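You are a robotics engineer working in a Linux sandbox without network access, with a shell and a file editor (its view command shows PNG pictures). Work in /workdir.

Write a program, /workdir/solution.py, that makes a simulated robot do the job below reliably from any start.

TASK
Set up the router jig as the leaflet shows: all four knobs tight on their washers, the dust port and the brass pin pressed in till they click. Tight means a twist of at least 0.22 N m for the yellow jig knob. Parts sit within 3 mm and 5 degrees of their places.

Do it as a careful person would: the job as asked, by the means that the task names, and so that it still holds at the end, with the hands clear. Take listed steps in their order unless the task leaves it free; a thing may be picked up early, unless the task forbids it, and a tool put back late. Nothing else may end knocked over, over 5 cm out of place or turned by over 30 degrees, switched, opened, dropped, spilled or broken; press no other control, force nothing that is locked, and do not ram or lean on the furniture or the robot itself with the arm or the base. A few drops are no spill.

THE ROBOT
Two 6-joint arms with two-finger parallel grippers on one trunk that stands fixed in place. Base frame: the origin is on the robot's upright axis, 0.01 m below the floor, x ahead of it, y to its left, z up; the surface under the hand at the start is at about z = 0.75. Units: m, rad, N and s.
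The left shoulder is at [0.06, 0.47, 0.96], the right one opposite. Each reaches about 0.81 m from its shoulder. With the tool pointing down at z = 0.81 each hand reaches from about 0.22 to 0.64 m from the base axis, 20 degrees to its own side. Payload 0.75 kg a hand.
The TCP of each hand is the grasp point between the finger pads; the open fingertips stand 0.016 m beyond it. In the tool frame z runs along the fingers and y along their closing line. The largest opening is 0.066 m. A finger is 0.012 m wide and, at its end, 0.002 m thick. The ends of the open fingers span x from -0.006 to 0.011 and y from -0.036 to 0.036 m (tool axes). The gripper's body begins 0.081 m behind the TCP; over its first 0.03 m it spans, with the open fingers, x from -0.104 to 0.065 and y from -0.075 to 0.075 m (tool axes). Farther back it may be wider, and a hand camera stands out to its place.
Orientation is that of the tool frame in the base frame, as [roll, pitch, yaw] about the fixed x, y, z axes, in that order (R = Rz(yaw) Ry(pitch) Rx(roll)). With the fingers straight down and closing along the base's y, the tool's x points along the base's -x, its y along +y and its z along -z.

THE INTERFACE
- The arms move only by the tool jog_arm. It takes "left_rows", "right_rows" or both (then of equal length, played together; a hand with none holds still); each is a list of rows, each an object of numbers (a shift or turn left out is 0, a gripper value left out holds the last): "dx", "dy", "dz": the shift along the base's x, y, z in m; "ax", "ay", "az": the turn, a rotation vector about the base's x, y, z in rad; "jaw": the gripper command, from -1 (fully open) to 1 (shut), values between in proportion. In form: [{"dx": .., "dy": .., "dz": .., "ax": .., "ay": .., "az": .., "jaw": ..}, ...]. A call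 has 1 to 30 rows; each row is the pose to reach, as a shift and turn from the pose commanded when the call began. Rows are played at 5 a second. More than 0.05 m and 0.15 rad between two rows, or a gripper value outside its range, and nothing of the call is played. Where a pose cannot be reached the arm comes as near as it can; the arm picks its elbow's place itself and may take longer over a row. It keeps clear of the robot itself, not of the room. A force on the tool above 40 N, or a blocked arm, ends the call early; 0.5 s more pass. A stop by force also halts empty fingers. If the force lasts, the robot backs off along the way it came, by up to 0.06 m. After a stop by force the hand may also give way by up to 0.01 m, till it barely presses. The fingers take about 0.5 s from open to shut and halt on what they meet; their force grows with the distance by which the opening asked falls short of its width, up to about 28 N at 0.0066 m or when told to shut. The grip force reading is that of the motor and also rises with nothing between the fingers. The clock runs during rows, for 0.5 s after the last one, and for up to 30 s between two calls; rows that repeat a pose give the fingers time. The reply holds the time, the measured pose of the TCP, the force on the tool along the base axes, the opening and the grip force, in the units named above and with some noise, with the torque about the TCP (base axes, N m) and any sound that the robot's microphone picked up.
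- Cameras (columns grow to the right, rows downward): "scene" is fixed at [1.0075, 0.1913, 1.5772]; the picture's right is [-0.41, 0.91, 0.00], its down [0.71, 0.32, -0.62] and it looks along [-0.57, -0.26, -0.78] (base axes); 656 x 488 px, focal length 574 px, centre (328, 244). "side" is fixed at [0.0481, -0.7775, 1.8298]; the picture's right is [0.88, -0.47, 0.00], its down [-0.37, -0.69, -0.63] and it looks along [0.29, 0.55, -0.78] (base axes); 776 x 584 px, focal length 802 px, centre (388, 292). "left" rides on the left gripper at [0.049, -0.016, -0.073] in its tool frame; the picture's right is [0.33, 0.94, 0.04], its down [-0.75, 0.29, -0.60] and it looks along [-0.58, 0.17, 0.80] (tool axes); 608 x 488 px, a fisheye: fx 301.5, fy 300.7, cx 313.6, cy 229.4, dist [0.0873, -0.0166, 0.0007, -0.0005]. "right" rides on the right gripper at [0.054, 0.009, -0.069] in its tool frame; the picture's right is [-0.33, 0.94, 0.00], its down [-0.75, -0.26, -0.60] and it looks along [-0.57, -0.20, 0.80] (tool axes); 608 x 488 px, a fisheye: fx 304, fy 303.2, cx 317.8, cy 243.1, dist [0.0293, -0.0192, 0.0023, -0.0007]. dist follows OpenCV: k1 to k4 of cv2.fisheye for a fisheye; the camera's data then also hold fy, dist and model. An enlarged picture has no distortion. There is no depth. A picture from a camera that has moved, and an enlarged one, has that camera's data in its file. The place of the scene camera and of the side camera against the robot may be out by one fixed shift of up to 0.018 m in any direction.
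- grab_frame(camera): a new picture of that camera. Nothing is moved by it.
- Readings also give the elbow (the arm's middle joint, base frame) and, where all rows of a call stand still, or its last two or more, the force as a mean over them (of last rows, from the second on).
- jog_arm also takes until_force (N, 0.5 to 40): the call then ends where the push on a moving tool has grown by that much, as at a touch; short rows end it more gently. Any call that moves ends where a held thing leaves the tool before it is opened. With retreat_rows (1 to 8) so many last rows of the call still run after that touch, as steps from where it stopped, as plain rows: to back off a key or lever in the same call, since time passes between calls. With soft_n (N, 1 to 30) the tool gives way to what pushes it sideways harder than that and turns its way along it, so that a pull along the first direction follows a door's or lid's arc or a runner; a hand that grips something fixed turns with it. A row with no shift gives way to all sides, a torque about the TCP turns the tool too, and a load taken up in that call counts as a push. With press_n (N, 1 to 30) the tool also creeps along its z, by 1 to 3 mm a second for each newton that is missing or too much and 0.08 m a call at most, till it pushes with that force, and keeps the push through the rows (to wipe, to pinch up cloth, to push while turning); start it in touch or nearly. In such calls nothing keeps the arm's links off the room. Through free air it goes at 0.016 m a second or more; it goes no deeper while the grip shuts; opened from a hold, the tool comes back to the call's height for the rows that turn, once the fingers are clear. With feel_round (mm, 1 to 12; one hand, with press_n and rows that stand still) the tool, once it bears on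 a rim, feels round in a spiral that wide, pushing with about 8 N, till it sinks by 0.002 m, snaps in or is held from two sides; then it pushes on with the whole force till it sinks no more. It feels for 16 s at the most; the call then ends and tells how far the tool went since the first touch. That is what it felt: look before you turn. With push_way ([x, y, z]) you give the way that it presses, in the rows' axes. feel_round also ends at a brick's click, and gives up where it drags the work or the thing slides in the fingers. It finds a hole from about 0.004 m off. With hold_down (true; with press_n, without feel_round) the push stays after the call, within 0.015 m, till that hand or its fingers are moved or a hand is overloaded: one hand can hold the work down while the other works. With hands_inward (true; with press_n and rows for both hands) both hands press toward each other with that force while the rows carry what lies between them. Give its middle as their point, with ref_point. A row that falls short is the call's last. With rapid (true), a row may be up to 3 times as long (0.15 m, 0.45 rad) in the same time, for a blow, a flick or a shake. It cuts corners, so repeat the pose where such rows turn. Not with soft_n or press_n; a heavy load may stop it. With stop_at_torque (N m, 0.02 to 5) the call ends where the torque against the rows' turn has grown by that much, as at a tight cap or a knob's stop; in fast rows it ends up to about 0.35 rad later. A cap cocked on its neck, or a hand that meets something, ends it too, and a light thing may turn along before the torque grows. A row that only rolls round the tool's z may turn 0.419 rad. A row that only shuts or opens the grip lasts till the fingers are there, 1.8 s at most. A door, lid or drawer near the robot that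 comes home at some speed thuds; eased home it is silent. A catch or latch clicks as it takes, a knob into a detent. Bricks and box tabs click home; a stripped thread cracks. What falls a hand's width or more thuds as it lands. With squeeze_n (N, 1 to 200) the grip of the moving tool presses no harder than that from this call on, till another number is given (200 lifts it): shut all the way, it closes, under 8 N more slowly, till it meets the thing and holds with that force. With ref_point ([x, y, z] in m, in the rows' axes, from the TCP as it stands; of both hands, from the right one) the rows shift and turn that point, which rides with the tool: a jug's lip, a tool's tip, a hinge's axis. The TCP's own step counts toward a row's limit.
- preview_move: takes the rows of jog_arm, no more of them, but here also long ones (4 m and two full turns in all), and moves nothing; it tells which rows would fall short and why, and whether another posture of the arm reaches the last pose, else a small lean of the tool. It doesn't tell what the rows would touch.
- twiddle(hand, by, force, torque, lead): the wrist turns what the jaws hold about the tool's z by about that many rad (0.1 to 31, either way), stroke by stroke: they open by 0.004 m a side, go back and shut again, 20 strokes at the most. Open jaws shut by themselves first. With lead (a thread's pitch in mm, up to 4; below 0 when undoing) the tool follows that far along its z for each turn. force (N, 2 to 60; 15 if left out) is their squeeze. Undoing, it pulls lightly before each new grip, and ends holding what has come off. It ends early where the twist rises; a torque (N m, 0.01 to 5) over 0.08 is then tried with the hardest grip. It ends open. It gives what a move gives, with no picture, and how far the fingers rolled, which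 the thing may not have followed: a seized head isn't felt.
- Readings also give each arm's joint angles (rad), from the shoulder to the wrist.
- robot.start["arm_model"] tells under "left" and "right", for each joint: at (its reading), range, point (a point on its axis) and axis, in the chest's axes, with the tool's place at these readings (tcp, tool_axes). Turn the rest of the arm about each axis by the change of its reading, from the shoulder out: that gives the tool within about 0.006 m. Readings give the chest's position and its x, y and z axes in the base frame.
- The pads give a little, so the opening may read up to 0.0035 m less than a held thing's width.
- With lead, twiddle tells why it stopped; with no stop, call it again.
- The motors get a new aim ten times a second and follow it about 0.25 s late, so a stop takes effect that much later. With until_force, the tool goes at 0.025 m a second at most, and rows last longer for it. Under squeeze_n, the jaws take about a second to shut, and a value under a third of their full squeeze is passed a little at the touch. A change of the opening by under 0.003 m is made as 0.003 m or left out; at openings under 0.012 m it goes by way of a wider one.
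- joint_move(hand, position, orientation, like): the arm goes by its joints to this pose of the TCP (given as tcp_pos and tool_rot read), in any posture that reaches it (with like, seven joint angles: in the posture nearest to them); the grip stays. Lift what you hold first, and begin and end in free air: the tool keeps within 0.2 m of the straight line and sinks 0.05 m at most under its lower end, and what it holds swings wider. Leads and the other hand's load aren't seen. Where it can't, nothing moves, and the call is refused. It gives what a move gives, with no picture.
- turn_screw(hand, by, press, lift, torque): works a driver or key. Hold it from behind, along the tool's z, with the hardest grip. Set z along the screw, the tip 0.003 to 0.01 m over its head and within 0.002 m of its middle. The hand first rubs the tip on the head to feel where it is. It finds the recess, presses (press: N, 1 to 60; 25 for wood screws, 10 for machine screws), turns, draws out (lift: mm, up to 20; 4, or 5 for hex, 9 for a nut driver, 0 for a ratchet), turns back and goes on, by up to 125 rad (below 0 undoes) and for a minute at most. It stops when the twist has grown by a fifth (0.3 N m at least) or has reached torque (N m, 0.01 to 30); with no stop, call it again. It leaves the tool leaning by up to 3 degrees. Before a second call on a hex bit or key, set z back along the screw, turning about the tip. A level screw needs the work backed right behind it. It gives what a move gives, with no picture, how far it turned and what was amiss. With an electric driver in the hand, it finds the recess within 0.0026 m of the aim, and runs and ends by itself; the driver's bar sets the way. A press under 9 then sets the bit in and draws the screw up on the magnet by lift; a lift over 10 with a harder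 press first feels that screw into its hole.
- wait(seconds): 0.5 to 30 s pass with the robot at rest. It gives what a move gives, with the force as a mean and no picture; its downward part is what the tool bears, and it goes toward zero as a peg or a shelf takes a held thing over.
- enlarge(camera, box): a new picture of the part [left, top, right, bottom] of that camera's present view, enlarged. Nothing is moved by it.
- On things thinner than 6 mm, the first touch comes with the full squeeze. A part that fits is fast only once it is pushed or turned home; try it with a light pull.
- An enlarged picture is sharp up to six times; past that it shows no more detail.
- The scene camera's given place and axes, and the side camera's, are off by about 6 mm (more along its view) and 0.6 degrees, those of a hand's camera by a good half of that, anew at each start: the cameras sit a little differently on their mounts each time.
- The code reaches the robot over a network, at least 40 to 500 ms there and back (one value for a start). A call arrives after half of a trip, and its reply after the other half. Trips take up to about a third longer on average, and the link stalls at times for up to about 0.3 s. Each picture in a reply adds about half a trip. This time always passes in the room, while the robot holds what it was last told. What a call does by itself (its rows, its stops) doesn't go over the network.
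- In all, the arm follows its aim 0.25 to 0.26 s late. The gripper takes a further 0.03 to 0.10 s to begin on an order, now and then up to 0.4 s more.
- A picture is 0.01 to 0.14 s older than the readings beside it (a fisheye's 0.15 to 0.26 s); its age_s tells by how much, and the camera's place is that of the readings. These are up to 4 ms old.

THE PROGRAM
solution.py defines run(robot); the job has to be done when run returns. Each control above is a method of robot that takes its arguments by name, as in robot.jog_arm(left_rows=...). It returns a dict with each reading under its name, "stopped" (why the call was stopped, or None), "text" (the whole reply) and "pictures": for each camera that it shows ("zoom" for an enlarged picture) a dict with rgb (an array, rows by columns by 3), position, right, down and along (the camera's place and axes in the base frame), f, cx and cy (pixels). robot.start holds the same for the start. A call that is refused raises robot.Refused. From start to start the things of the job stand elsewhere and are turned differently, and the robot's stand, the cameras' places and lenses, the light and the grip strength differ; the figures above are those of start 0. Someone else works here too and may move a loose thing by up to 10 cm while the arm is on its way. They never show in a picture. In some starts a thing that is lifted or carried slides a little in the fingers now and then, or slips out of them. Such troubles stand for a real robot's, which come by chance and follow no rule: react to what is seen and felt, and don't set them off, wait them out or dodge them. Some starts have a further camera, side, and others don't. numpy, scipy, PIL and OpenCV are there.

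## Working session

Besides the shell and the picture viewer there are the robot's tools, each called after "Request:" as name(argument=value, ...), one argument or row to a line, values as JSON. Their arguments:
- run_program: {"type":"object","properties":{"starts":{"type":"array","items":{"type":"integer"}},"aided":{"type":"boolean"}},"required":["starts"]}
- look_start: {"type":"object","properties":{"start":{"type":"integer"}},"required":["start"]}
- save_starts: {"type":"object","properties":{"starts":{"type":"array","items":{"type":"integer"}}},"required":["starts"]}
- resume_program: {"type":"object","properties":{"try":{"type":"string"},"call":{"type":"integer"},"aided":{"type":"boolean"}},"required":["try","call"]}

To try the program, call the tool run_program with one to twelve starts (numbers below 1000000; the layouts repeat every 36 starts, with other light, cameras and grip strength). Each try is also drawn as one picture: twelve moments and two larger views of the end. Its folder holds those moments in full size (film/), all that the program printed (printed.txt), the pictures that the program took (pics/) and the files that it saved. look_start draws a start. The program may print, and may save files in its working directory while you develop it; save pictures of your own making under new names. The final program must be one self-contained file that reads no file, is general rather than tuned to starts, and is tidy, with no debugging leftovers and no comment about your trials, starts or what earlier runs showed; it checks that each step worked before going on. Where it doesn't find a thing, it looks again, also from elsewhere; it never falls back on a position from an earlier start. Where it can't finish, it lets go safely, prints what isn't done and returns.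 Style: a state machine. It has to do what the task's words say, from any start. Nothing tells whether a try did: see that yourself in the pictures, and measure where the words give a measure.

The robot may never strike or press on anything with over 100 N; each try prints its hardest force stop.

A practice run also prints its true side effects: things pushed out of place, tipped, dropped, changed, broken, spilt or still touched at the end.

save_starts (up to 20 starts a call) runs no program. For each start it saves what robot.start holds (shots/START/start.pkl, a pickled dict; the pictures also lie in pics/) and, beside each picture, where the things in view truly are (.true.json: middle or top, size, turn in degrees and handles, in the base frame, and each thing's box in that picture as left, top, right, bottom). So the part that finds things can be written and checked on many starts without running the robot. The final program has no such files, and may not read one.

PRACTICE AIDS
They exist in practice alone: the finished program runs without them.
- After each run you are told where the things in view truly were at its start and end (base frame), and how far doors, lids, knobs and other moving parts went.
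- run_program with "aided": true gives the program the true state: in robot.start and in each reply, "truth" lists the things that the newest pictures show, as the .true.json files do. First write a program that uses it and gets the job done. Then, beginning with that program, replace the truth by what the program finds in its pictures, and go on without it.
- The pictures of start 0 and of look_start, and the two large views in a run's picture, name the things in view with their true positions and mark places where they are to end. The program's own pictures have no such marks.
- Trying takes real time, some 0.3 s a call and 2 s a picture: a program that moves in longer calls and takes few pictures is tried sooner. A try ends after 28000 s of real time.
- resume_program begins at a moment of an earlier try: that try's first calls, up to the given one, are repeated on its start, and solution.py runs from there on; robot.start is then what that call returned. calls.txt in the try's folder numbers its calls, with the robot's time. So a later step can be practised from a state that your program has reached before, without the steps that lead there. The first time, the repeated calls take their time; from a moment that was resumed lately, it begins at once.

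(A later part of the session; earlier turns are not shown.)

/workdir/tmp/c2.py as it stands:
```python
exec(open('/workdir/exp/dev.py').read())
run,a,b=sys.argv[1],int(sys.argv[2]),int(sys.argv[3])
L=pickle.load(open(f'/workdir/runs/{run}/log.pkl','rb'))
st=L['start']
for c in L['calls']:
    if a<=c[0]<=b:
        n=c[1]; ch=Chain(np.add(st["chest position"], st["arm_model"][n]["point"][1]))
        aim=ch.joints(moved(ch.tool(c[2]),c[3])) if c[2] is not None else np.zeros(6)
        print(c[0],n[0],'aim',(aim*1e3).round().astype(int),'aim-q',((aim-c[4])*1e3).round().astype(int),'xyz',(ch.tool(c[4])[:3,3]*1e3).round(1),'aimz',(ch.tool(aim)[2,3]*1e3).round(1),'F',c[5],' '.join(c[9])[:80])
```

```bash
cd /workdir && grep -v "cand\|-> " runs/021_start8/log.txt | cut -c1-170 | head -60
```

```text
TAKE comb call=483 real=650 cpu=1
   #1 washer sup=0.93/0.91 n=322 d=[ 0.6 -0.1 -0.7] [  5. -11.   2.]
    trim [-0.1  0.1  0.5] [ 5.  1. -1.] call 491
    jog492  q6=-0.06 w=25.2 g=27.9 F [-2.1, -0.5, 4.2] M [-0.06, 0.01, 0.05] []
   #2 washer sup=0.81/0.78 n=310 d=[-0.2 -0.1 -0.5] [-2.  0. -0.]
CARRY comb call=494 real=667 cpu=1
    dest False [ 624.5 -321.9  745.5] lean 10 cam -0.2
CHOOSE comb call=503 real=680 cpu=1
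    plan comb seat NONE
>> Setback in CHOOSE: as the comb seems to lie, there is no way to bring it to its place
RECOVER comb call=503 real=681 cpu=2
   #3 jig sup=0.86/0.79 n=396 d=[-0.8  2.4  1.8] [ 0.  0. -1.]
SEARCH comb call=508 real=689 cpu=3
   #4 id comb sup=0.88 tint=0.95 at=[657.4  70.3 741.2] tilt=11 h=-1.8
CHOOSE comb call=516 real=704 cpu=5
    plan comb seat NONE
DRAG comb call=516 real=705 cpu=6
    trim [-0.2 -0.4  0.3] [2. 3. 2.] call 522
SEARCH comb call=527 real=723 cpu=6
   #5 id comb sup=0.89 tint=0.89 at=[656.8  71.6 739.6] tilt=11 h=-3.3
CHOOSE comb call=532 real=733 cpu=8
    plan comb seat NONE
DRAG comb call=532 real=734 cpu=9
    trim [ 0.4 -0.  -1. ] [-4. -2.  2.] call 542
SEARCH comb call=547 real=754 cpu=10
   #6 id comb sup=0.89 tint=0.90 at=[657.5  72.2 739.9] tilt=11 h=-3.0
CHOOSE comb call=552 real=764 cpu=12
    plan comb seat NONE
DRAG comb call=552 real=765 cpu=13
    trim [-1.3  0.4 -3.9] [-4. 10.  0.] call 562
SEARCH comb call=567 real=785 cpu=13
   #7 id comb sup=0.89 tint=0.92 at=[657.9  73.3 739.8] tilt=11 h=-3.0
CHOOSE comb call=572 real=794 cpu=15
    plan comb seat NONE
DRAG comb call=572 real=795 cpu=16
    trim [ 0.   0.5 -0.9] [-2.  3. -2.] call 583
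SEARCH comb call=588 real=816 cpu=16
   #8 id comb sup=0.89 tint=0.94 at=[659.   74.5 741. ] tilt=11 h=-1.7
CHOOSE comb call=593 real=826 cpu=18
    plan comb seat NONE
DRAG comb call=593 real=827 cpu=19
    trim [-0.6  1.1 -1.1] [ 7.  1. -7.] call 605
SEARCH comb call=610 real=847 cpu=20
   #9 id comb sup=0.89 tint=0.93 at=[659.3  75.8 740.6] tilt=11 h=-2.2
CHOOSE comb call=615 real=857 cpu=22
    plan comb seat NONE
DRAG comb call=615 real=858 cpu=23
    trim [0.2 0.5 1.4] [-5. -0.  3.] call 624
SEARCH comb call=629 real=876 cpu=23
   #10 id comb sup=0.87 tint=0.92 at=[671.9  80.7 739. ] tilt=9 h=-2.3
CHOOSE comb call=634 real=886 cpu=25
    plan comb seat left 20.1 at [671.5  81.2 741.3] lean 43 open 66
TAKE comb call=634 real=887 cpu=26
   #11 comb sup=0.88/0.86 n=384 d=[ 1.2 -0.  -2.4] [ 3. -3. -2.]
    trim [-0.4 -0.6  0.7] [ 2. -0. -3.] call 641
    jog642  q6=-0.72 w=53.4 g=27.8 F [5.6, -2.2, 1.8] M [0.06, 0.26, -0.09] []
   #12 comb sup=0.41/0.22 n=362 d=[ 0.2 -0.3  0.8] [-12.  -5.   1.]
CARRY comb call=644 real=903 cpu=27
    dest True [392.   67.2 768.3] lean 48 cam -0.7
   #13 comb sup=0.79/0.70 n=396 d=[ 1.  -1.1 -1.1] [-14. -29.  29.]
```

```bash
cd /workdir && python3 tmp/c2.py 021_start8 520 527; python3 tmp/c2.py 021_start8 562 567;  python3 tmp/c2.py 021_start8 624 629; sed -n '/^def comb_shape/,/^$/p' src/c_parts.py; grep -n "^COMB = \|^FENCE = \|^PORT = \|^PIN = " -A2 src/c_parts.py; cd runs/021_start8; python3 /workdir/exp/m.py 3 500 see004.jpg see010.jpg see011.jpg
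```

```text
520 l aim [ 562 1055  844  -72  553   34] aim-q [  2  -8   1  -4 -11   8] xyz [656.  104.9 799. ] aimz 805.9 F [-0.2, -0.4, 1.8] 
521 l aim [ 562 1055  844  -86  551   45] aim-q [  2 -10   1   0  -9   0] xyz [657.3 106.3 798.2] aimz 806.2 F [0.6, 0.1, 3.7] 
522 l aim [ 556 1077  828  -72  533   34] aim-q [ -4 -12  -5   7 -17  -8] xyz [656.9 105.5 786.7] aimz 799.4 F [-12.6, 8.0, 3.4] 
523 l aim [ 555 1088  838  -68  519   27] aim-q [-4 -8  0  2 -6  1] xyz [657.7 104.3 782.8] aimz 788.8 F [3.4, -2.7, 3.1] 
524 l aim [ 555 1107  821  -77  515   40] aim-q [ -2  -5 -15  -4   2   3] xyz [658.1 105.9 773.9] aimz 783.5 F [-10.9, 5.4, 3.8] 
525 l aim [ 561 1122  814  -79  515   34] aim-q [ 4  1 -8 -7  0  4] xyz [659.5 104.9 773. ] aimz 776.0 F [-11.9, 8.5, 6.5] 
526 l aim [ 470  887 1246  139  291 -237] aim-q [ -5 -48   0  13  -4 -10] xyz [631.4 167.9 761.5] aimz 793.7 F [11.3, -6.0, -4.8] 
527 l aim [ 470  824 1256   92  349 -190] aim-q [ -1 -50   5  -7  -5   7] xyz [633.  170.5 791.7] aimz 823.0 F [10.3, -6.0, -5.2] 
562 l aim [ 551 1070  850  -57  532   25] aim-q [ -4  -7 -21   2   5  -1] xyz [653.8 108.8 782.4] aimz 795.1 F [-14.1, 7.8, 3.0] 
563 l aim [ 559 1087  845  -77  505   40] aim-q [  2  -6 -15  -5 -10   3] xyz [655.3 107.5 777.2] aimz 789.0 F [-11.2, 7.4, 4.4] 
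564 l aim [ 559 1102  845  -80  490   34] aim-q [ 2 -8 -3  0  0  1] xyz [658.9 105.8 773.4] aimz 780.5 F [-12.3, 8.8, 5.9] 
565 l aim [ 559 1104  861  -72  500   40] aim-q [ 2 -4  9  0 10  5] xyz [657.9 105.6 773.1] aimz 770.9 F [5.8, -2.7, 7.0] 
566 l aim [ 442  942 1129  150  355 -263] aim-q [ -5 -56   5  21  -5 -22] xyz [653.7 175.3 758. ] aimz 794.5 F [13.6, -6.7, -5.4] 
567 l aim [ 442  881 1141  102  411 -210] aim-q [ -3 -58   8  -3  -3   6] xyz [654.3 177.2 787. ] aimz 822.9 F [12.1, -5.2, -5.4] 
624 l aim [ 549 1006  883  -67  514   33] aim-q [ -1 -59   2   3  -6  -2] xyz [656.6 112.3 787.6] aimz 828.7 F [14.7, -10.1, -4.4] 
625 l aim [ 554 1071  862  -72  508   33] aim-q [  4 -11 -14  -4   0   3] xyz [656.6 112.  779.3] aimz 792.7 F [-10.6, 7.7, 3.6] 
626 l aim [ 555 1083  857  -79  504   38] aim-q [  3  -8 -17   0   3   0] xyz [656.4 111.6 774.8] aimz 787.0 F [-12.6, 8.8, 3.5] 
627 l aim [ 555 1101  849  -72  496   34] aim-q [ 3 -4 -6  5 -3  1] xyz [658.7 109.9 772.9] aimz 778.9 F [-9.9, 6.4, 5.5] 
628 l aim [ 436  940 1130  153  354 -265] aim-q [ -4 -51  -3  12  -2 -15] xyz [654.8 179.1 759.8] aimz 795.1 F [13.9, -6.2, -5.2] 
629 l aim [ 436  878 1143  112  407 -217] aim-q [ -4 -52  -4  -5   6   6] xyz [654.9 179.8 789.2] aimz 824.4 F [11.4, -6.1, -5.7] 
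def comb_shape(scale):
    shape = Shape(scale).block(rectangle(-64, 22, -16, 12), 0, COMB_HEIGHT)
    for x, (z, facing) in itertools.product((0, -DOWEL_SPACING), ((COMB_HEIGHT, EZ), (0, -EZ))):
        shape.line(ring(circle(4.5, (x, 0)), z), facing, 2)
    for k, x in enumerate(np.arange(22, -50, -7)):
        tooth = np.array([(x - 4, 12), (x, 12), (x - 13, 38), (x - 16, 38)])
        shape.block(tooth, 0, COMB_HEIGHT, 0.7 if k in (0, 10) else 0.12)
    return shape

144:PIN = Kind("brass pin", pin_shape, ROUND, ((0.03, 0.4), (0.35, 1.1), (60, 190)),
145-           (Grip((-5.5, 0, 20), 14, 0, ON_SIDE), Grip((-3, 0, 20), 14, 3, ON_SIDE), Grip((-4, 0, 5), 14, 9, ON_SIDE),
146-            Grip((-4, 0, 10.6), 43.3, 5, BY_ENDS), Grip((0, 0, 14), 14)),
--
148:PORT = Kind("dust port", port_shape, ROUND, ((-0.1, 0.2), (-0.15, 0.2), (5, 65)),
149-            (Grip((-6, 0, 21), 27, 0, ON_SIDE), Grip((-2.5, 0, 21), 27, 4, ON_SIDE), Grip((-10, 0, 12), 44, 7, BY_ENDS),
150-             Grip((0, 0, 16), 27)),
--
152:FENCE = Kind("fence", fence_shape, 1, ((0.2, 0.6), (0.2, 0.75), (70, 210)),
153-             (Grip((0, 0, 27), 34), Grip((-27, 0, 24), 34, 3), Grip((27, 0, 24), 34, 3)), tipped(0), tipped(15, -15))
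154:COMB = Kind("comb", comb_shape, 1, ((0.55, 1.5), (-0.15, 0.35), (50, 190)),
155-            (Grip((-21, 11, 4), 54), Grip((-21, 11, 8), 54, 1), Grip((-21, 11, 11.5), 54, 3),
156-             Grip((-2, 11, 7), 54, 3), Grip((-45, 11, 7), 54, 7)),
```

View /workdir/tmp/a.png

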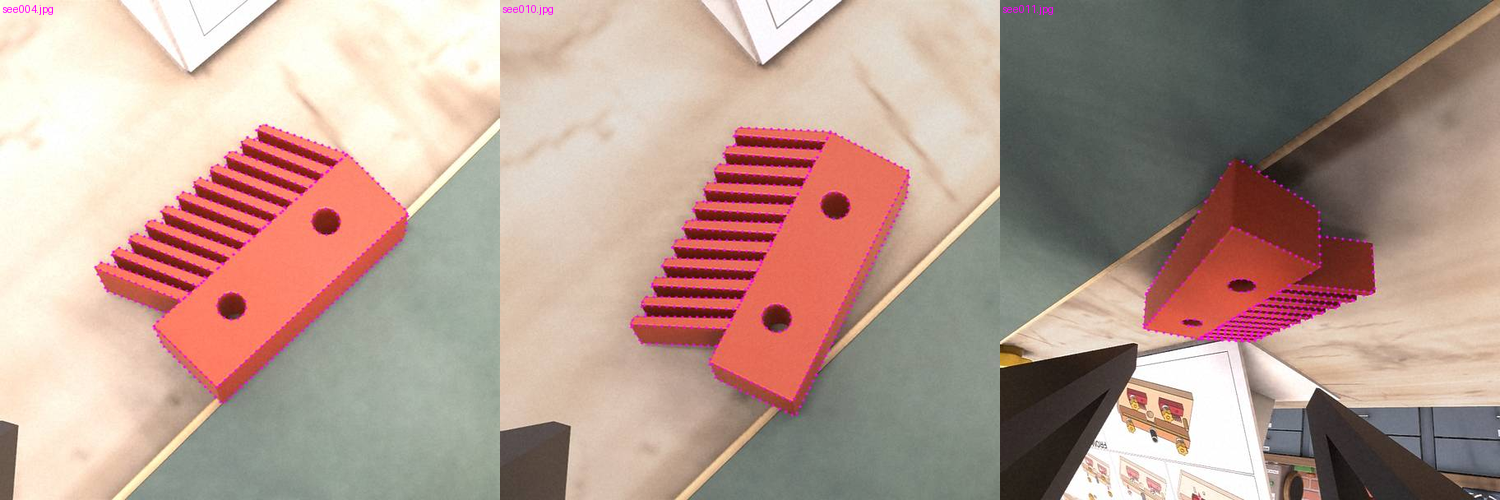

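```bash
cd /workdir && ls && wc -l src/*.py && cat tmp/o.py && cat exp/build.sh && cat exp/mk.sh
```

```text
__pycache__
exp
pics
runs
shots
solution.py
src
start0
tmp
   121 src/a_geom.py
   150 src/b_shapes.py
   236 src/c_parts.py
   222 src/d_vision.py
   102 src/d_w_find.py
    51 src/e_kin.py
   313 src/f_arm.py
   112 src/g_room.py
   140 src/h_site.py
   226 src/j_plan.py
   135 src/k_drag.py
   494 src/l_hands.py
   332 src/m_job.py
  2634 total
LIMIT=1500
RESUME=('019_start8',483)
def STOP(job,name): return job.site.seats[4].done
#!/bin/bash
# usage: exp/build.sh [extra files...]  -> solution.py
cd /workdir; cat src/*.py "$@" > solution.py; python3 -m py_compile solution.py && wc -l solution.py
#!/bin/bash
# exp/mk.sh SEED starts... : mock on two cores
cd /workdir; seed=$1; shift; A=(); B=(); k=0
for s in "$@"; do if (( k++ % 2 )); then A+=($s); else B+=($s); fi; done
export OMP_NUM_THREADS=1; (python3 exp/mock.py $seed ${A[@]:-${B[0]}} & python3 exp/mock.py $seed ${B[@]}; wait) 2>&1 | cut -c1-120 | sed "s/\['The jig is set up.'\]/ok/"
```

```bash
cd /workdir && cat src/a_geom.py src/b_shapes.py src/c_parts.py
```

```text
"""Sets up the router jig: pin, fence, dust port, combs, washers and knobs."""

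import contextlib
import enum
import functools
import itertools
import re
from dataclasses import dataclass, field

import cv2
import numpy as np
from scipy.optimize import least_squares
from scipy.spatial import ConvexHull
from scipy.spatial.transform import Rotation

MM = 1e-3
DEG = np.pi / 180
EX, EY, EZ = np.eye(3)


# ---------------------------------------------------------------- geometry

def norm(v):
    return float(np.linalg.norm(v))


def unit(v):
    return np.asarray(v, float) / (np.linalg.norm(v, axis=-1, keepdims=True) + 1e-12)


def lengths(vectors):
    return np.linalg.norm(vectors, axis=-1)


def lattice(*ticks):
    return np.array(list(itertools.product(*ticks)), float)


def wrap(angle, period=2 * np.pi):
    return (angle + period / 2) % period - period / 2


def rot(vector):
    return cv2.Rodrigues(np.array(vector, float))[0]


def rotvec(matrix):
    return Rotation.from_matrix(matrix[:3, :3]).as_rotvec()


def rot_between(a, b):
    """The smallest rotation that takes direction a to direction b."""
    axis = np.cross(a, b)
    if norm(axis) < 1e-9:
        axis = np.cross(a, [0.6, 0.64, 0.48]) * 1e-9
    return rot(unit(axis) * angle_between(a, b))


def angle_between(a, b):
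    return float(np.arctan2(norm(np.cross(a, b)), np.dot(a, b)))


def heading(vector):
    return float(np.arctan2(vector[1], vector[0]))


def level(angle):
    return np.array([np.cos(angle), np.sin(angle), 0.0])


def spin(axis, angles):
    """Rotations by each of the angles about one axis."""
    K = np.cross(np.eye(3), axis)
    angles = np.asarray(angles, float)[..., None, None]
    return np.eye(3) + np.sin(angles) * K + (1 - np.cos(angles)) * (K @ K)


def pose(position=(0, 0, 0), rotation=np.eye(3)):
    T = np.zeros(np.broadcast_shapes(np.shape(position)[:-1], np.shape(rotation)[:-2]) + (4, 4))
    T[..., :3, :3], T[..., :3, 3], T[..., 3, 3] = rotation, position, 1
    return T


def flat(position, yaw=0.0):
    return pose(position, spin(EZ, yaw))


def inv(T):
    return pose(-T[:3, :3].T @ T[:3, 3], T[:3, :3].T)


def apply(T, points):
    if T.ndim > 2:
        return points @ np.swapaxes(T[..., :3, :3], -1, -2) + T[..., None, :3, 3]
    return np.asarray(points, float) @ T[:3, :3].T + T[:3, 3]


def shifted(T, shift):
    return pose(T[..., :3, 3] + shift, T[..., :3, :3])


def turned(T, rotation, about):
    return pose(about + rotation @ (T[:3, 3] - about), rotation @ T[:3, :3])


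def moved(T, step):
    """T after a step: a shift of its origin and a turn about that origin."""
    return pose(T[:3, 3] + step[:3], rot(step[3:]) @ T[:3, :3])


def step_between(A, B):
    return np.r_[B[:3, 3] - A[:3, 3], rotvec(B[:3, :3] @ A[:3, :3].T)]


def blend(A, B, share):
    return moved(A, step_between(A, B) * share)


def tilt_of(T):
    return angle_between(T[:3, 2], EZ)


# ---------------------------------------------------------------- shapes

class Solids:
    """Convex bodies as stacked half spaces, for sight and clearance tests."""

    def __init__(self, planes=()):
        self.planes = list(planes)

    @classmethod
    def around(cls, *clouds):
        return cls(np.unique(ConvexHull(c).equations.round(7), axis=0) for c in clouds)

    def at(self, T, grow=0.0):
        placed = []
        for p in self.planes:
            n = p[:, :3] @ T[:3, :3].T
            placed.append(np.c_[n, p[:, 3] - n @ T[:3, 3] - grow])
        return Solids(placed)

    def __add__(self, other):
        return Solids(self.planes + other.planes)

    def hide(self, eye, points):
        """Which of the points the bodies hide from the eye."""
        hidden = np.zeros(len(points), bool)
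        for p in self.planes:
            start = p[:, :3] @ eye + p[:, 3]
            rate = (points - eye) @ p[:, :3].T
            t = -start / np.where(np.abs(rate) < 1e-12, 1e-12, rate)
            enter = np.where(rate < 0, t, 0).max(1)
            leave = np.where(rate >= 0, t, 1).min(1)
            hidden |= enter < np.minimum(leave, 1)
        return hidden

    def gap(self, points):
        """A lower bound of each point's distance to the bodies; negative inside."""
        gaps = [(points @ p[:, :3].T + p[:, 3]).max(1) for p in self.planes]
        return np.min(gaps, axis=0) if gaps else np.ones(len(points))


def circle(radius, centre=(0, 0), sides=40):
    a = np.arange(sides) * 2 * np.pi / sides
    return np.c_[np.cos(a), np.sin(a)] * radius + centre


def rectangle(x0, x1, y0, y1):
    return np.array([[x0, y0], [x1, y0], [x1, y1], [x0, y1]], float)


def ring(outline, z):
    return np.c_[outline, np.full(len(outline), z)]


class Shape:
    """The edges and the bulk of a part in its own frame, given in millimetres."""

    def __init__(self, scale):
        self.unit = scale * MM
        self.edges = np.zeros((0, 14))
        self.solids = Solids()
        self.clouds = []

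    @property
    def corners(self):
        return np.concatenate(self.clouds)

    def points(self):
        """Points all over the edges, a few millimetres apart."""
        points = np.concatenate([np.linspace(e[:3], e[3:6], int(norm(e[:3] - e[3:6]) / (6 * MM)) + 2) for e in self.edges])
        return points[np.unique(np.round(points / (6 * MM)), axis=0, return_index=True)[1]]

    def inner(self):
        """Points spread evenly through the bulk."""
        points = lattice(*np.linspace(self.corners.min(0), self.corners.max(0), 9)[1:-1].T)
        return points[self.solids.gap(points) < -MM]

    def include(self, other, spot, weight):
        """Adds another shape that stands at this spot."""
        shift, edges = np.array(spot) * self.unit, other.edges.copy()
        edges[:, :6] += np.tile(shift, 2)
        edges[:, 13] *= weight
        self.edges, self.solids = np.r_[self.edges, edges], self.solids + other.solids.at(pose(shift))

    def _add(self, a, b, n1, n2, sharp, weight):
        rows = np.c_[a * self.unit, b * self.unit, n1, n2, np.tile([sharp, weight], (len(a), 1))]
        self.edges = np.r_[self.edges, rows]

    def loft(self, rings, crisp, weight=1.0):
        """A skin over rings; crisp tells which rings show as lines even off the silhouette."""
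        rings = np.array(rings, float)
        nxt = np.roll(rings, -1, axis=1)
        sides = unit(np.cross((nxt - rings)[:-1] + (nxt - rings)[1:], rings[1:] - rings[:-1]))
        cap = np.tile(EZ, (1, rings.shape[1], 1))
        faces = np.concatenate([-cap, sides, cap])
        for k in range(len(rings)):
            if crisp[k] is not None:
                self._add(rings[k], nxt[k], faces[k], faces[k + 1], crisp[k], weight)
        for k, side in enumerate(sides):
            before = np.roll(side, 1, axis=0)
            self._add(rings[k], rings[k + 1], before, side, 0, weight)
        return self

    def bulk(self, *rings):
        cloud = np.concatenate(rings) * self.unit
        self.solids = self.solids + Solids.around(cloud)
        self.clouds.append(cloud)
        return self

    def block(self, outline, z0, z1, weight=1.0, crisp=(1, 1)):
        rings = ring(outline, z0), ring(outline, z1)
        return self.loft(rings, crisp, weight).bulk(*rings)

    def lathe(self, profile, centre=(0, 0), weight=1.0):
        """A convex turned body; profile lists (radius, height, crisp) from below."""
        self.loft([ring(circle(r, centre), z) for r, z, _ in profile], [c for *_, c in profile], weight)
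        return self.bulk(*[ring(circle(r, centre, 12), z) for r, z, _ in profile])

    def line(self, points, facing, weight=1.0, closed=True):
        """A line that is drawn on a face, such as the rim of a hole."""
        a, b = np.array(points, float), np.roll(points, -1, axis=0)
        if not closed:
            a, b = a[:-1], b[:-1]
        normal = np.tile(facing, (len(a), 1))
        self._add(a, b, normal, normal, 1, weight)
        return self

    def outline(self, T, view, spacing):
        """Evenly spaced points on the edges that face the view, with directions and weights."""
        eye = apply(inv(T), view.eye)
        a, b, n1, n2 = (self.edges[:, k:k + 3] for k in (0, 3, 6, 9))
        sight = unit(eye - (a + b) / 2)
        c1, c2 = (n1 * sight).sum(1), (n2 * sight).sum(1)
        front, back = np.maximum(c1, c2), np.minimum(c1, c2)
        silhouette = (front > 0) & (back <= 0)
        shown = silhouette | ((self.edges[:, 12] > 0) & (back > 0.05))
        a, b, sight = a[shown], b[shown], sight[shown]
        distance = np.linalg.norm(eye - (a + b) / 2, axis=1)
        length = np.linalg.norm(np.cross(b - a, sight), axis=1) / distance * view.f
        total = np.r_[0, np.cumsum(length)]
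        marks = np.arange(spacing / 2, total[-1], max(spacing, total[-1] / 4000))
        k = np.searchsorted(total, marks, side="right") - 1
        points = a[k] + (b - a)[k] * ((marks - total[k]) / length[k])[:, None]
        keep = view.inside(apply(T, points))
        keep[keep] = ~self.solids.at(np.eye(4), -0.15 * MM).hide(eye, points[keep])
        weight = self.edges[shown, 13] * np.where(silhouette[shown], 1, self.edges[shown, 12])
        return points[keep], unit(b - a)[k][keep], weight[k][keep]



# ---------------------------------------------------------------- the parts, in millimetres at full size

FENCE_STUDS = [(110, 55), (-110, 55)]
COMB_STUDS = [(88, -38), (-52, -38)]
BIT_HOLE, PIN_HOLE, PORT_HOLE = (0, 32), (-132, 6), (0, 3)
BASE_HEIGHT, FENCE_HEIGHT, COMB_HEIGHT, WASHER_HEIGHT, BOARD_HEIGHT = 24, 40, 18, 9, 10
FENCE_STUD_HEIGHT, COMB_STUD_HEIGHT, DOWEL_HEIGHT, DOWEL_SPACING = 61.5, 39.6, 11.2, 42


def base_shape(scale):
    shape = Shape(scale).block(rectangle(-150, 150, -80, 80), 2.5 - BASE_HEIGHT, 0)
    shape.line(ring(circle(14.9, BIT_HOLE), 0), EZ, 2).line(ring(circle(4.1, PIN_HOLE), 0), EZ, 2)
    posts = [(spot, FENCE_STUD_HEIGHT) for spot in FENCE_STUDS] + [(spot, COMB_STUD_HEIGHT) for spot in COMB_STUDS]
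    posts += [((x - DOWEL_SPACING, y), DOWEL_HEIGHT) for x, y in COMB_STUDS]
    for spot, top in posts:
        shape.lathe([(4, 0, None), (4, top - 1.6, 0), (2.6, top, 0)], spot)
    return shape


def fence_shape(scale):
    shape = Shape(scale).block(rectangle(-145, 145, -17, 17), 0, FENCE_HEIGHT)
    for x, _ in FENCE_STUDS:
        shape.line(ring(circle(4.5, (x, 0)), FENCE_HEIGHT), EZ, 3)
    shape.line(ring(circle(10.2, PORT_HOLE), FENCE_HEIGHT), EZ, 3)
    return shape.line([(-20, -17, 0), (-20, -17, 24), (20, -17, 24), (20, -17, 0)], -EY, 2, closed=False)


def comb_shape(scale):
    shape = Shape(scale).block(rectangle(-64, 22, -16, 12), 0, COMB_HEIGHT)
    for x, (z, facing) in itertools.product((0, -DOWEL_SPACING), ((COMB_HEIGHT, EZ), (0, -EZ))):
        shape.line(ring(circle(4.5, (x, 0)), z), facing, 2)
    for k, x in enumerate(np.arange(22, -50, -7)):
        tooth = np.array([(x - 4, 12), (x, 12), (x - 13, 38), (x - 16, 38)])
        shape.block(tooth, 0, COMB_HEIGHT, 0.7 if k in (0, 10) else 0.12)
    return shape


def washer_shape(scale):
    shape = Shape(scale).lathe([(13.7, 0, 0), (14, 0.3, 1), (14, 8.7, 1), (13.7, WASHER_HEIGHT, 0)])
    return shape.line(ring(circle(4.45), WASHER_HEIGHT), EZ, 1.5).line(ring(circle(4.45), 0), -EZ, 1.5)


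def knob_shape(scale):
    def star(radius):
        a = np.arange(72) * 2 * np.pi / 72
        return np.c_[np.cos(a), np.sin(a)] * (radius + 2.55 * np.cos(6 * a))[:, None]

    shape = Shape(scale).lathe([(11, 0, 0), (11, 9.2, None)])
    outer, inner = star(18.45), star(17.9)
    shape.loft([ring(inner, 9.2), ring(outer, 9.8), ring(outer, 22), ring(inner, 22.6)], [0.5, 0, 0, 0.5])
    core = circle(16, sides=12)
    shape.bulk(ring(core, 9.2), ring(core, 22.6))
    for k in range(3):
        lobes = np.roll(outer, 4 - 12 * k, axis=0)[np.r_[0:9:2, 36:45:2]]
        shape.bulk(ring(lobes, 9.2), ring(lobes, 22.6))
    return shape.line(ring(circle(6.55), 22.6), EZ).line(ring(circle(4.3), 0), -EZ)


def pin_shape(scale):
    shape = Shape(scale).lathe([(2.7, -11, 0), (3.9, -9.8, 0), (3.9, 0, None)], weight=2)
    return shape.lathe([(7, 0, 0.5), (7, 29.7, 0), (6.2, 31.5, 0), (4.4, 32.3, 0)])


def port_shape(scale):
    shape = Shape(scale).lathe([(8.8, -10, 0), (9.9, -8.9, 0), (9.9, 0, None)], weight=1.5)
    shape.lathe([(15.5, 0, 0.3), (15.5, 3.6, 0.3)]).lathe([(13.5, 3.6, None), (13.5, 34, 0.3)])
    return shape.line(ring(circle(11), 34), EZ, 0.3)


def board_shape(scale):
    shape = Shape(scale).bulk(*(ring(rectangle(-420, 420, -165, 165), z) for z in (-BOARD_HEIGHT, 0)))
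    shape.line(ring(rectangle(-417, 417, -162, 162), 0.1), EZ)
    for y, half in ((60, 17), (-40, 11)):
        shape.block(rectangle(-340 - half, -340 + half, y - half, y + half), 0, 12, 0.3)
    return shape


# ---------------------------------------------------------------- the gripper, in its tool frame

WIDEST = 0.066
TIP, TIP_EDGE = 16.9, (-0.85, 9.3)
PAD_CENTRE = np.array([4.2, 0, 11.9]) * MM
LENS = np.array([52, 0, -71]) * MM


def finger_section(z, opening, side):
    """The outline of a finger at z millimetres along the tool."""
    back = (TIP - z) / (TIP + 20)
    inner, outer = opening / MM / 2 + np.array([-0.27 + 3.4 * min(back, 1), 0.5 + 15.5 * min(back, 1.7)])
    bulge = 12 * np.clip(back - 1, 0, 0.5)
    x0, x1 = TIP_EDGE[0] - 12.35 * back, TIP_EDGE[1] + 7.9 * back + bulge
    return ring(rectangle(x0, x1, *sorted((side * inner, side * outer))), z)


def finger_shape(opening):
    shape = Shape(1)
    for side in (1, -1):
        root, bulge, middle, tip = (finger_section(z, opening, side) for z in (-81, -40, -20, TIP))
        shape.loft([middle, tip], [None, 0]).bulk(middle, tip).bulk(root, bulge, middle)
    return shape


# ---------------------------------------------------------------- kinds of parts and their seats

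ROUND = 24
ON_SIDE = spin(EY, np.pi / 2)
ACROSS = spin(EZ, np.pi / 2)
BY_ENDS = ON_SIDE @ ACROSS


@dataclass(frozen=True)
class Grip:
    """The deepest point of a pinch, the width there, and a frame with y across the pinch and z toward the hand."""
    point: tuple
    width: float
    cost: float = 0.0
    frame: np.ndarray = field(default_factory=lambda: np.eye(3))
    on_axis: bool = False


@dataclass(frozen=True, eq=False)
class Kind:
    """A kind of part. Its tint is the range of log(red/green), log(green/blue) and brightness.
    The first of its lies is the one in which it is put down. A part that is pressed in has a crown:
    the height at which the fingertips press, and its width there if they pinch it for that."""
    name: str
    build: object
    sides: int
    tint: tuple
    grips: tuple = ()
    lies: tuple = (np.eye(3),)
    rare_lies: tuple = ()
    crown: tuple = ()


def tipped(*angles):
    return tuple(spin(EX, angle * DEG) for angle in angles)


BOARD = Kind("parts board", board_shape, 1, ((-0.3, 0.03), (-0.1, 0.2), (40, 135)))
BASE = Kind("base", base_shape, 1, ((-0.05, 0.22), (0.05, 0.5), (120, 255)))
PIN = Kind("brass pin", pin_shape, ROUND, ((0.03, 0.4), (0.35, 1.1), (60, 190)),
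           (Grip((-5.5, 0, 20), 14, 0, ON_SIDE), Grip((-3, 0, 20), 14, 3, ON_SIDE), Grip((-4, 0, 5), 14, 9, ON_SIDE),
            Grip((-4, 0, 10.6), 43.3, 5, BY_ENDS), Grip((0, 0, 14), 14)),
           (ON_SIDE.T,), tipped(180), (32, 0))
PORT = Kind("dust port", port_shape, ROUND, ((-0.1, 0.2), (-0.15, 0.2), (5, 65)),
            (Grip((-6, 0, 21), 27, 0, ON_SIDE), Grip((-2.5, 0, 21), 27, 4, ON_SIDE), Grip((-10, 0, 12), 44, 7, BY_ENDS),
             Grip((0, 0, 16), 27)),
            (spin(EY, -93.8 * DEG),), tipped(0, 180), (21, 27))
FENCE = Kind("fence", fence_shape, 1, ((0.2, 0.6), (0.2, 0.75), (70, 210)),
             (Grip((0, 0, 27), 34), Grip((-27, 0, 24), 34, 3), Grip((27, 0, 24), 34, 3)), tipped(0), tipped(15, -15))
COMB = Kind("comb", comb_shape, 1, ((0.55, 1.5), (-0.15, 0.35), (50, 190)),
            (Grip((-21, 11, 4), 54), Grip((-21, 11, 8), 54, 1), Grip((-21, 11, 11.5), 54, 3),
             Grip((-2, 11, 7), 54, 3), Grip((-45, 11, 7), 54, 7)),
            tipped(0), (*tipped(22, -22), spin(EY, 0.3), spin(EY, -0.3)))
WASHER = Kind("washer", washer_shape, ROUND, ((-0.08, 0.12), (-0.08, 0.12), (165, 255)),
              (Grip((0, 0, 1.5), 28), Grip((0, 0, 4), 28, 3), Grip((-4, 0, 4.5), 28, 8, ON_SIDE)),
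              tipped(0, 33), tipped(50, 90))
KNOB = Kind("knob", knob_shape, 6, ((0.0, 0.4), (0.55, 2.0), (70, 220)),
            (Grip((0, 0, 11), 36.4, on_axis=True), Grip((0, 0, 10), 42, 7, ACROSS), Grip((9, 0, 11), 36.4, 8),
             Grip((0, -4, 16), 42, 6, ACROSS @ ON_SIDE), Grip((-4, 0, 16), 36.4, 6, ON_SIDE)),
            tipped(0), tipped(25, 51, 90, 180))


@functools.lru_cache(maxsize=40)
def shape_of(kind, scale):
    return kind.build(scale)


def lying(shape, rotations, spot):
    """Poses with these rotations that rest on the level of the spot, with their middles over it."""
    corners = shape.corners @ np.swapaxes(rotations, -1, -2)
    middle = (corners.min(-2) + corners.max(-2)) / 2
    middle[..., 2] = corners[..., 2].min(-1)
    return pose(spot - middle, rotations)


def pinches(point, frame, leans, on_axis=False):
    """Tool poses that put the fingertips' lowest corner at the point, leaning about the line of the pinch."""
    lean, flip = lattice(leans, (0, np.pi)).T
    rotations = spin(EY, lean) @ spin(EZ, flip) @ DOWN
    corners = np.array([(x, 0, TIP) for x in TIP_EDGE]) * MM
    positions = -rotations @ (PAD_CENTRE * [not on_axis, 1, 1])
    positions[:, 2] = -(corners @ np.swapaxes(rotations, 1, 2))[..., 2].min(1)
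    return pose(point, frame) @ pose(positions, rotations)


@functools.lru_cache(maxsize=40)
def grasps_of(kind, scale):
    """The tool's poses on a part of this kind, with the width and the cost of each."""
    poses, widths, costs = [], [], []
    body = hand_points(0)[2][0]
    for grip in kind.grips:
        tools = pinches(np.array(grip.point) * scale * MM, grip.frame, np.arange(-50, 51, 5) * DEG, grip.on_axis)
        free = [T for T in tools if shape_of(kind, scale).solids.gap(apply(T, body)).min() > 8 * MM]
        poses += free
        widths += [grip.width * scale * MM] * len(free)
        end_on = [unit(apply(T, LENS) - apply(T, PAD_CENTRE))[2] if kind.crown else 0 for T in free]
        costs += [grip.cost + 12 * max(cosine - 0.8, 0) for cosine in end_on]
    return np.array(poses), np.array(widths), np.array(costs)


@dataclass(eq=False)
class Seat:
    """A part's place on the base, how far it slides down its guide to get there, and the seat below it."""
    kind: Kind
    spot: tuple
    depth: float
    under: object = None
    part: object = None
    arm: object = None
    fast: bool = False
    done: bool = False
    setbacks: int = 0


@dataclass(eq=False)
class Part:
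    kind: Kind
    T: np.ndarray
    failures: int = 0
    takes: int = 0


def seats_in_order():
    """The seats in the order of the leaflet."""
    fence = Seat(FENCE, (0, FENCE_STUDS[0][1], 0), FENCE_STUD_HEIGHT)
    port = Seat(PORT, (PORT_HOLE[0], fence.spot[1] + PORT_HOLE[1], FENCE_HEIGHT), 10, fence)
    combs = [Seat(COMB, (*spot, 0), COMB_STUD_HEIGHT) for spot in COMB_STUDS]
    washers = [Seat(WASHER, (*spot, FENCE_HEIGHT), fence.depth - FENCE_HEIGHT, fence) for spot in FENCE_STUDS]
    washers += [Seat(WASHER, (*comb.spot[:2], COMB_HEIGHT), comb.depth - COMB_HEIGHT, comb) for comb in combs]
    knobs = [Seat(KNOB, (*w.spot[:2], w.spot[2] + WASHER_HEIGHT), w.depth - WASHER_HEIGHT, w) for w in washers]
    return [Seat(PIN, (*PIN_HOLE, 0), 11), fence, port, *combs, *washers, *knobs]
```

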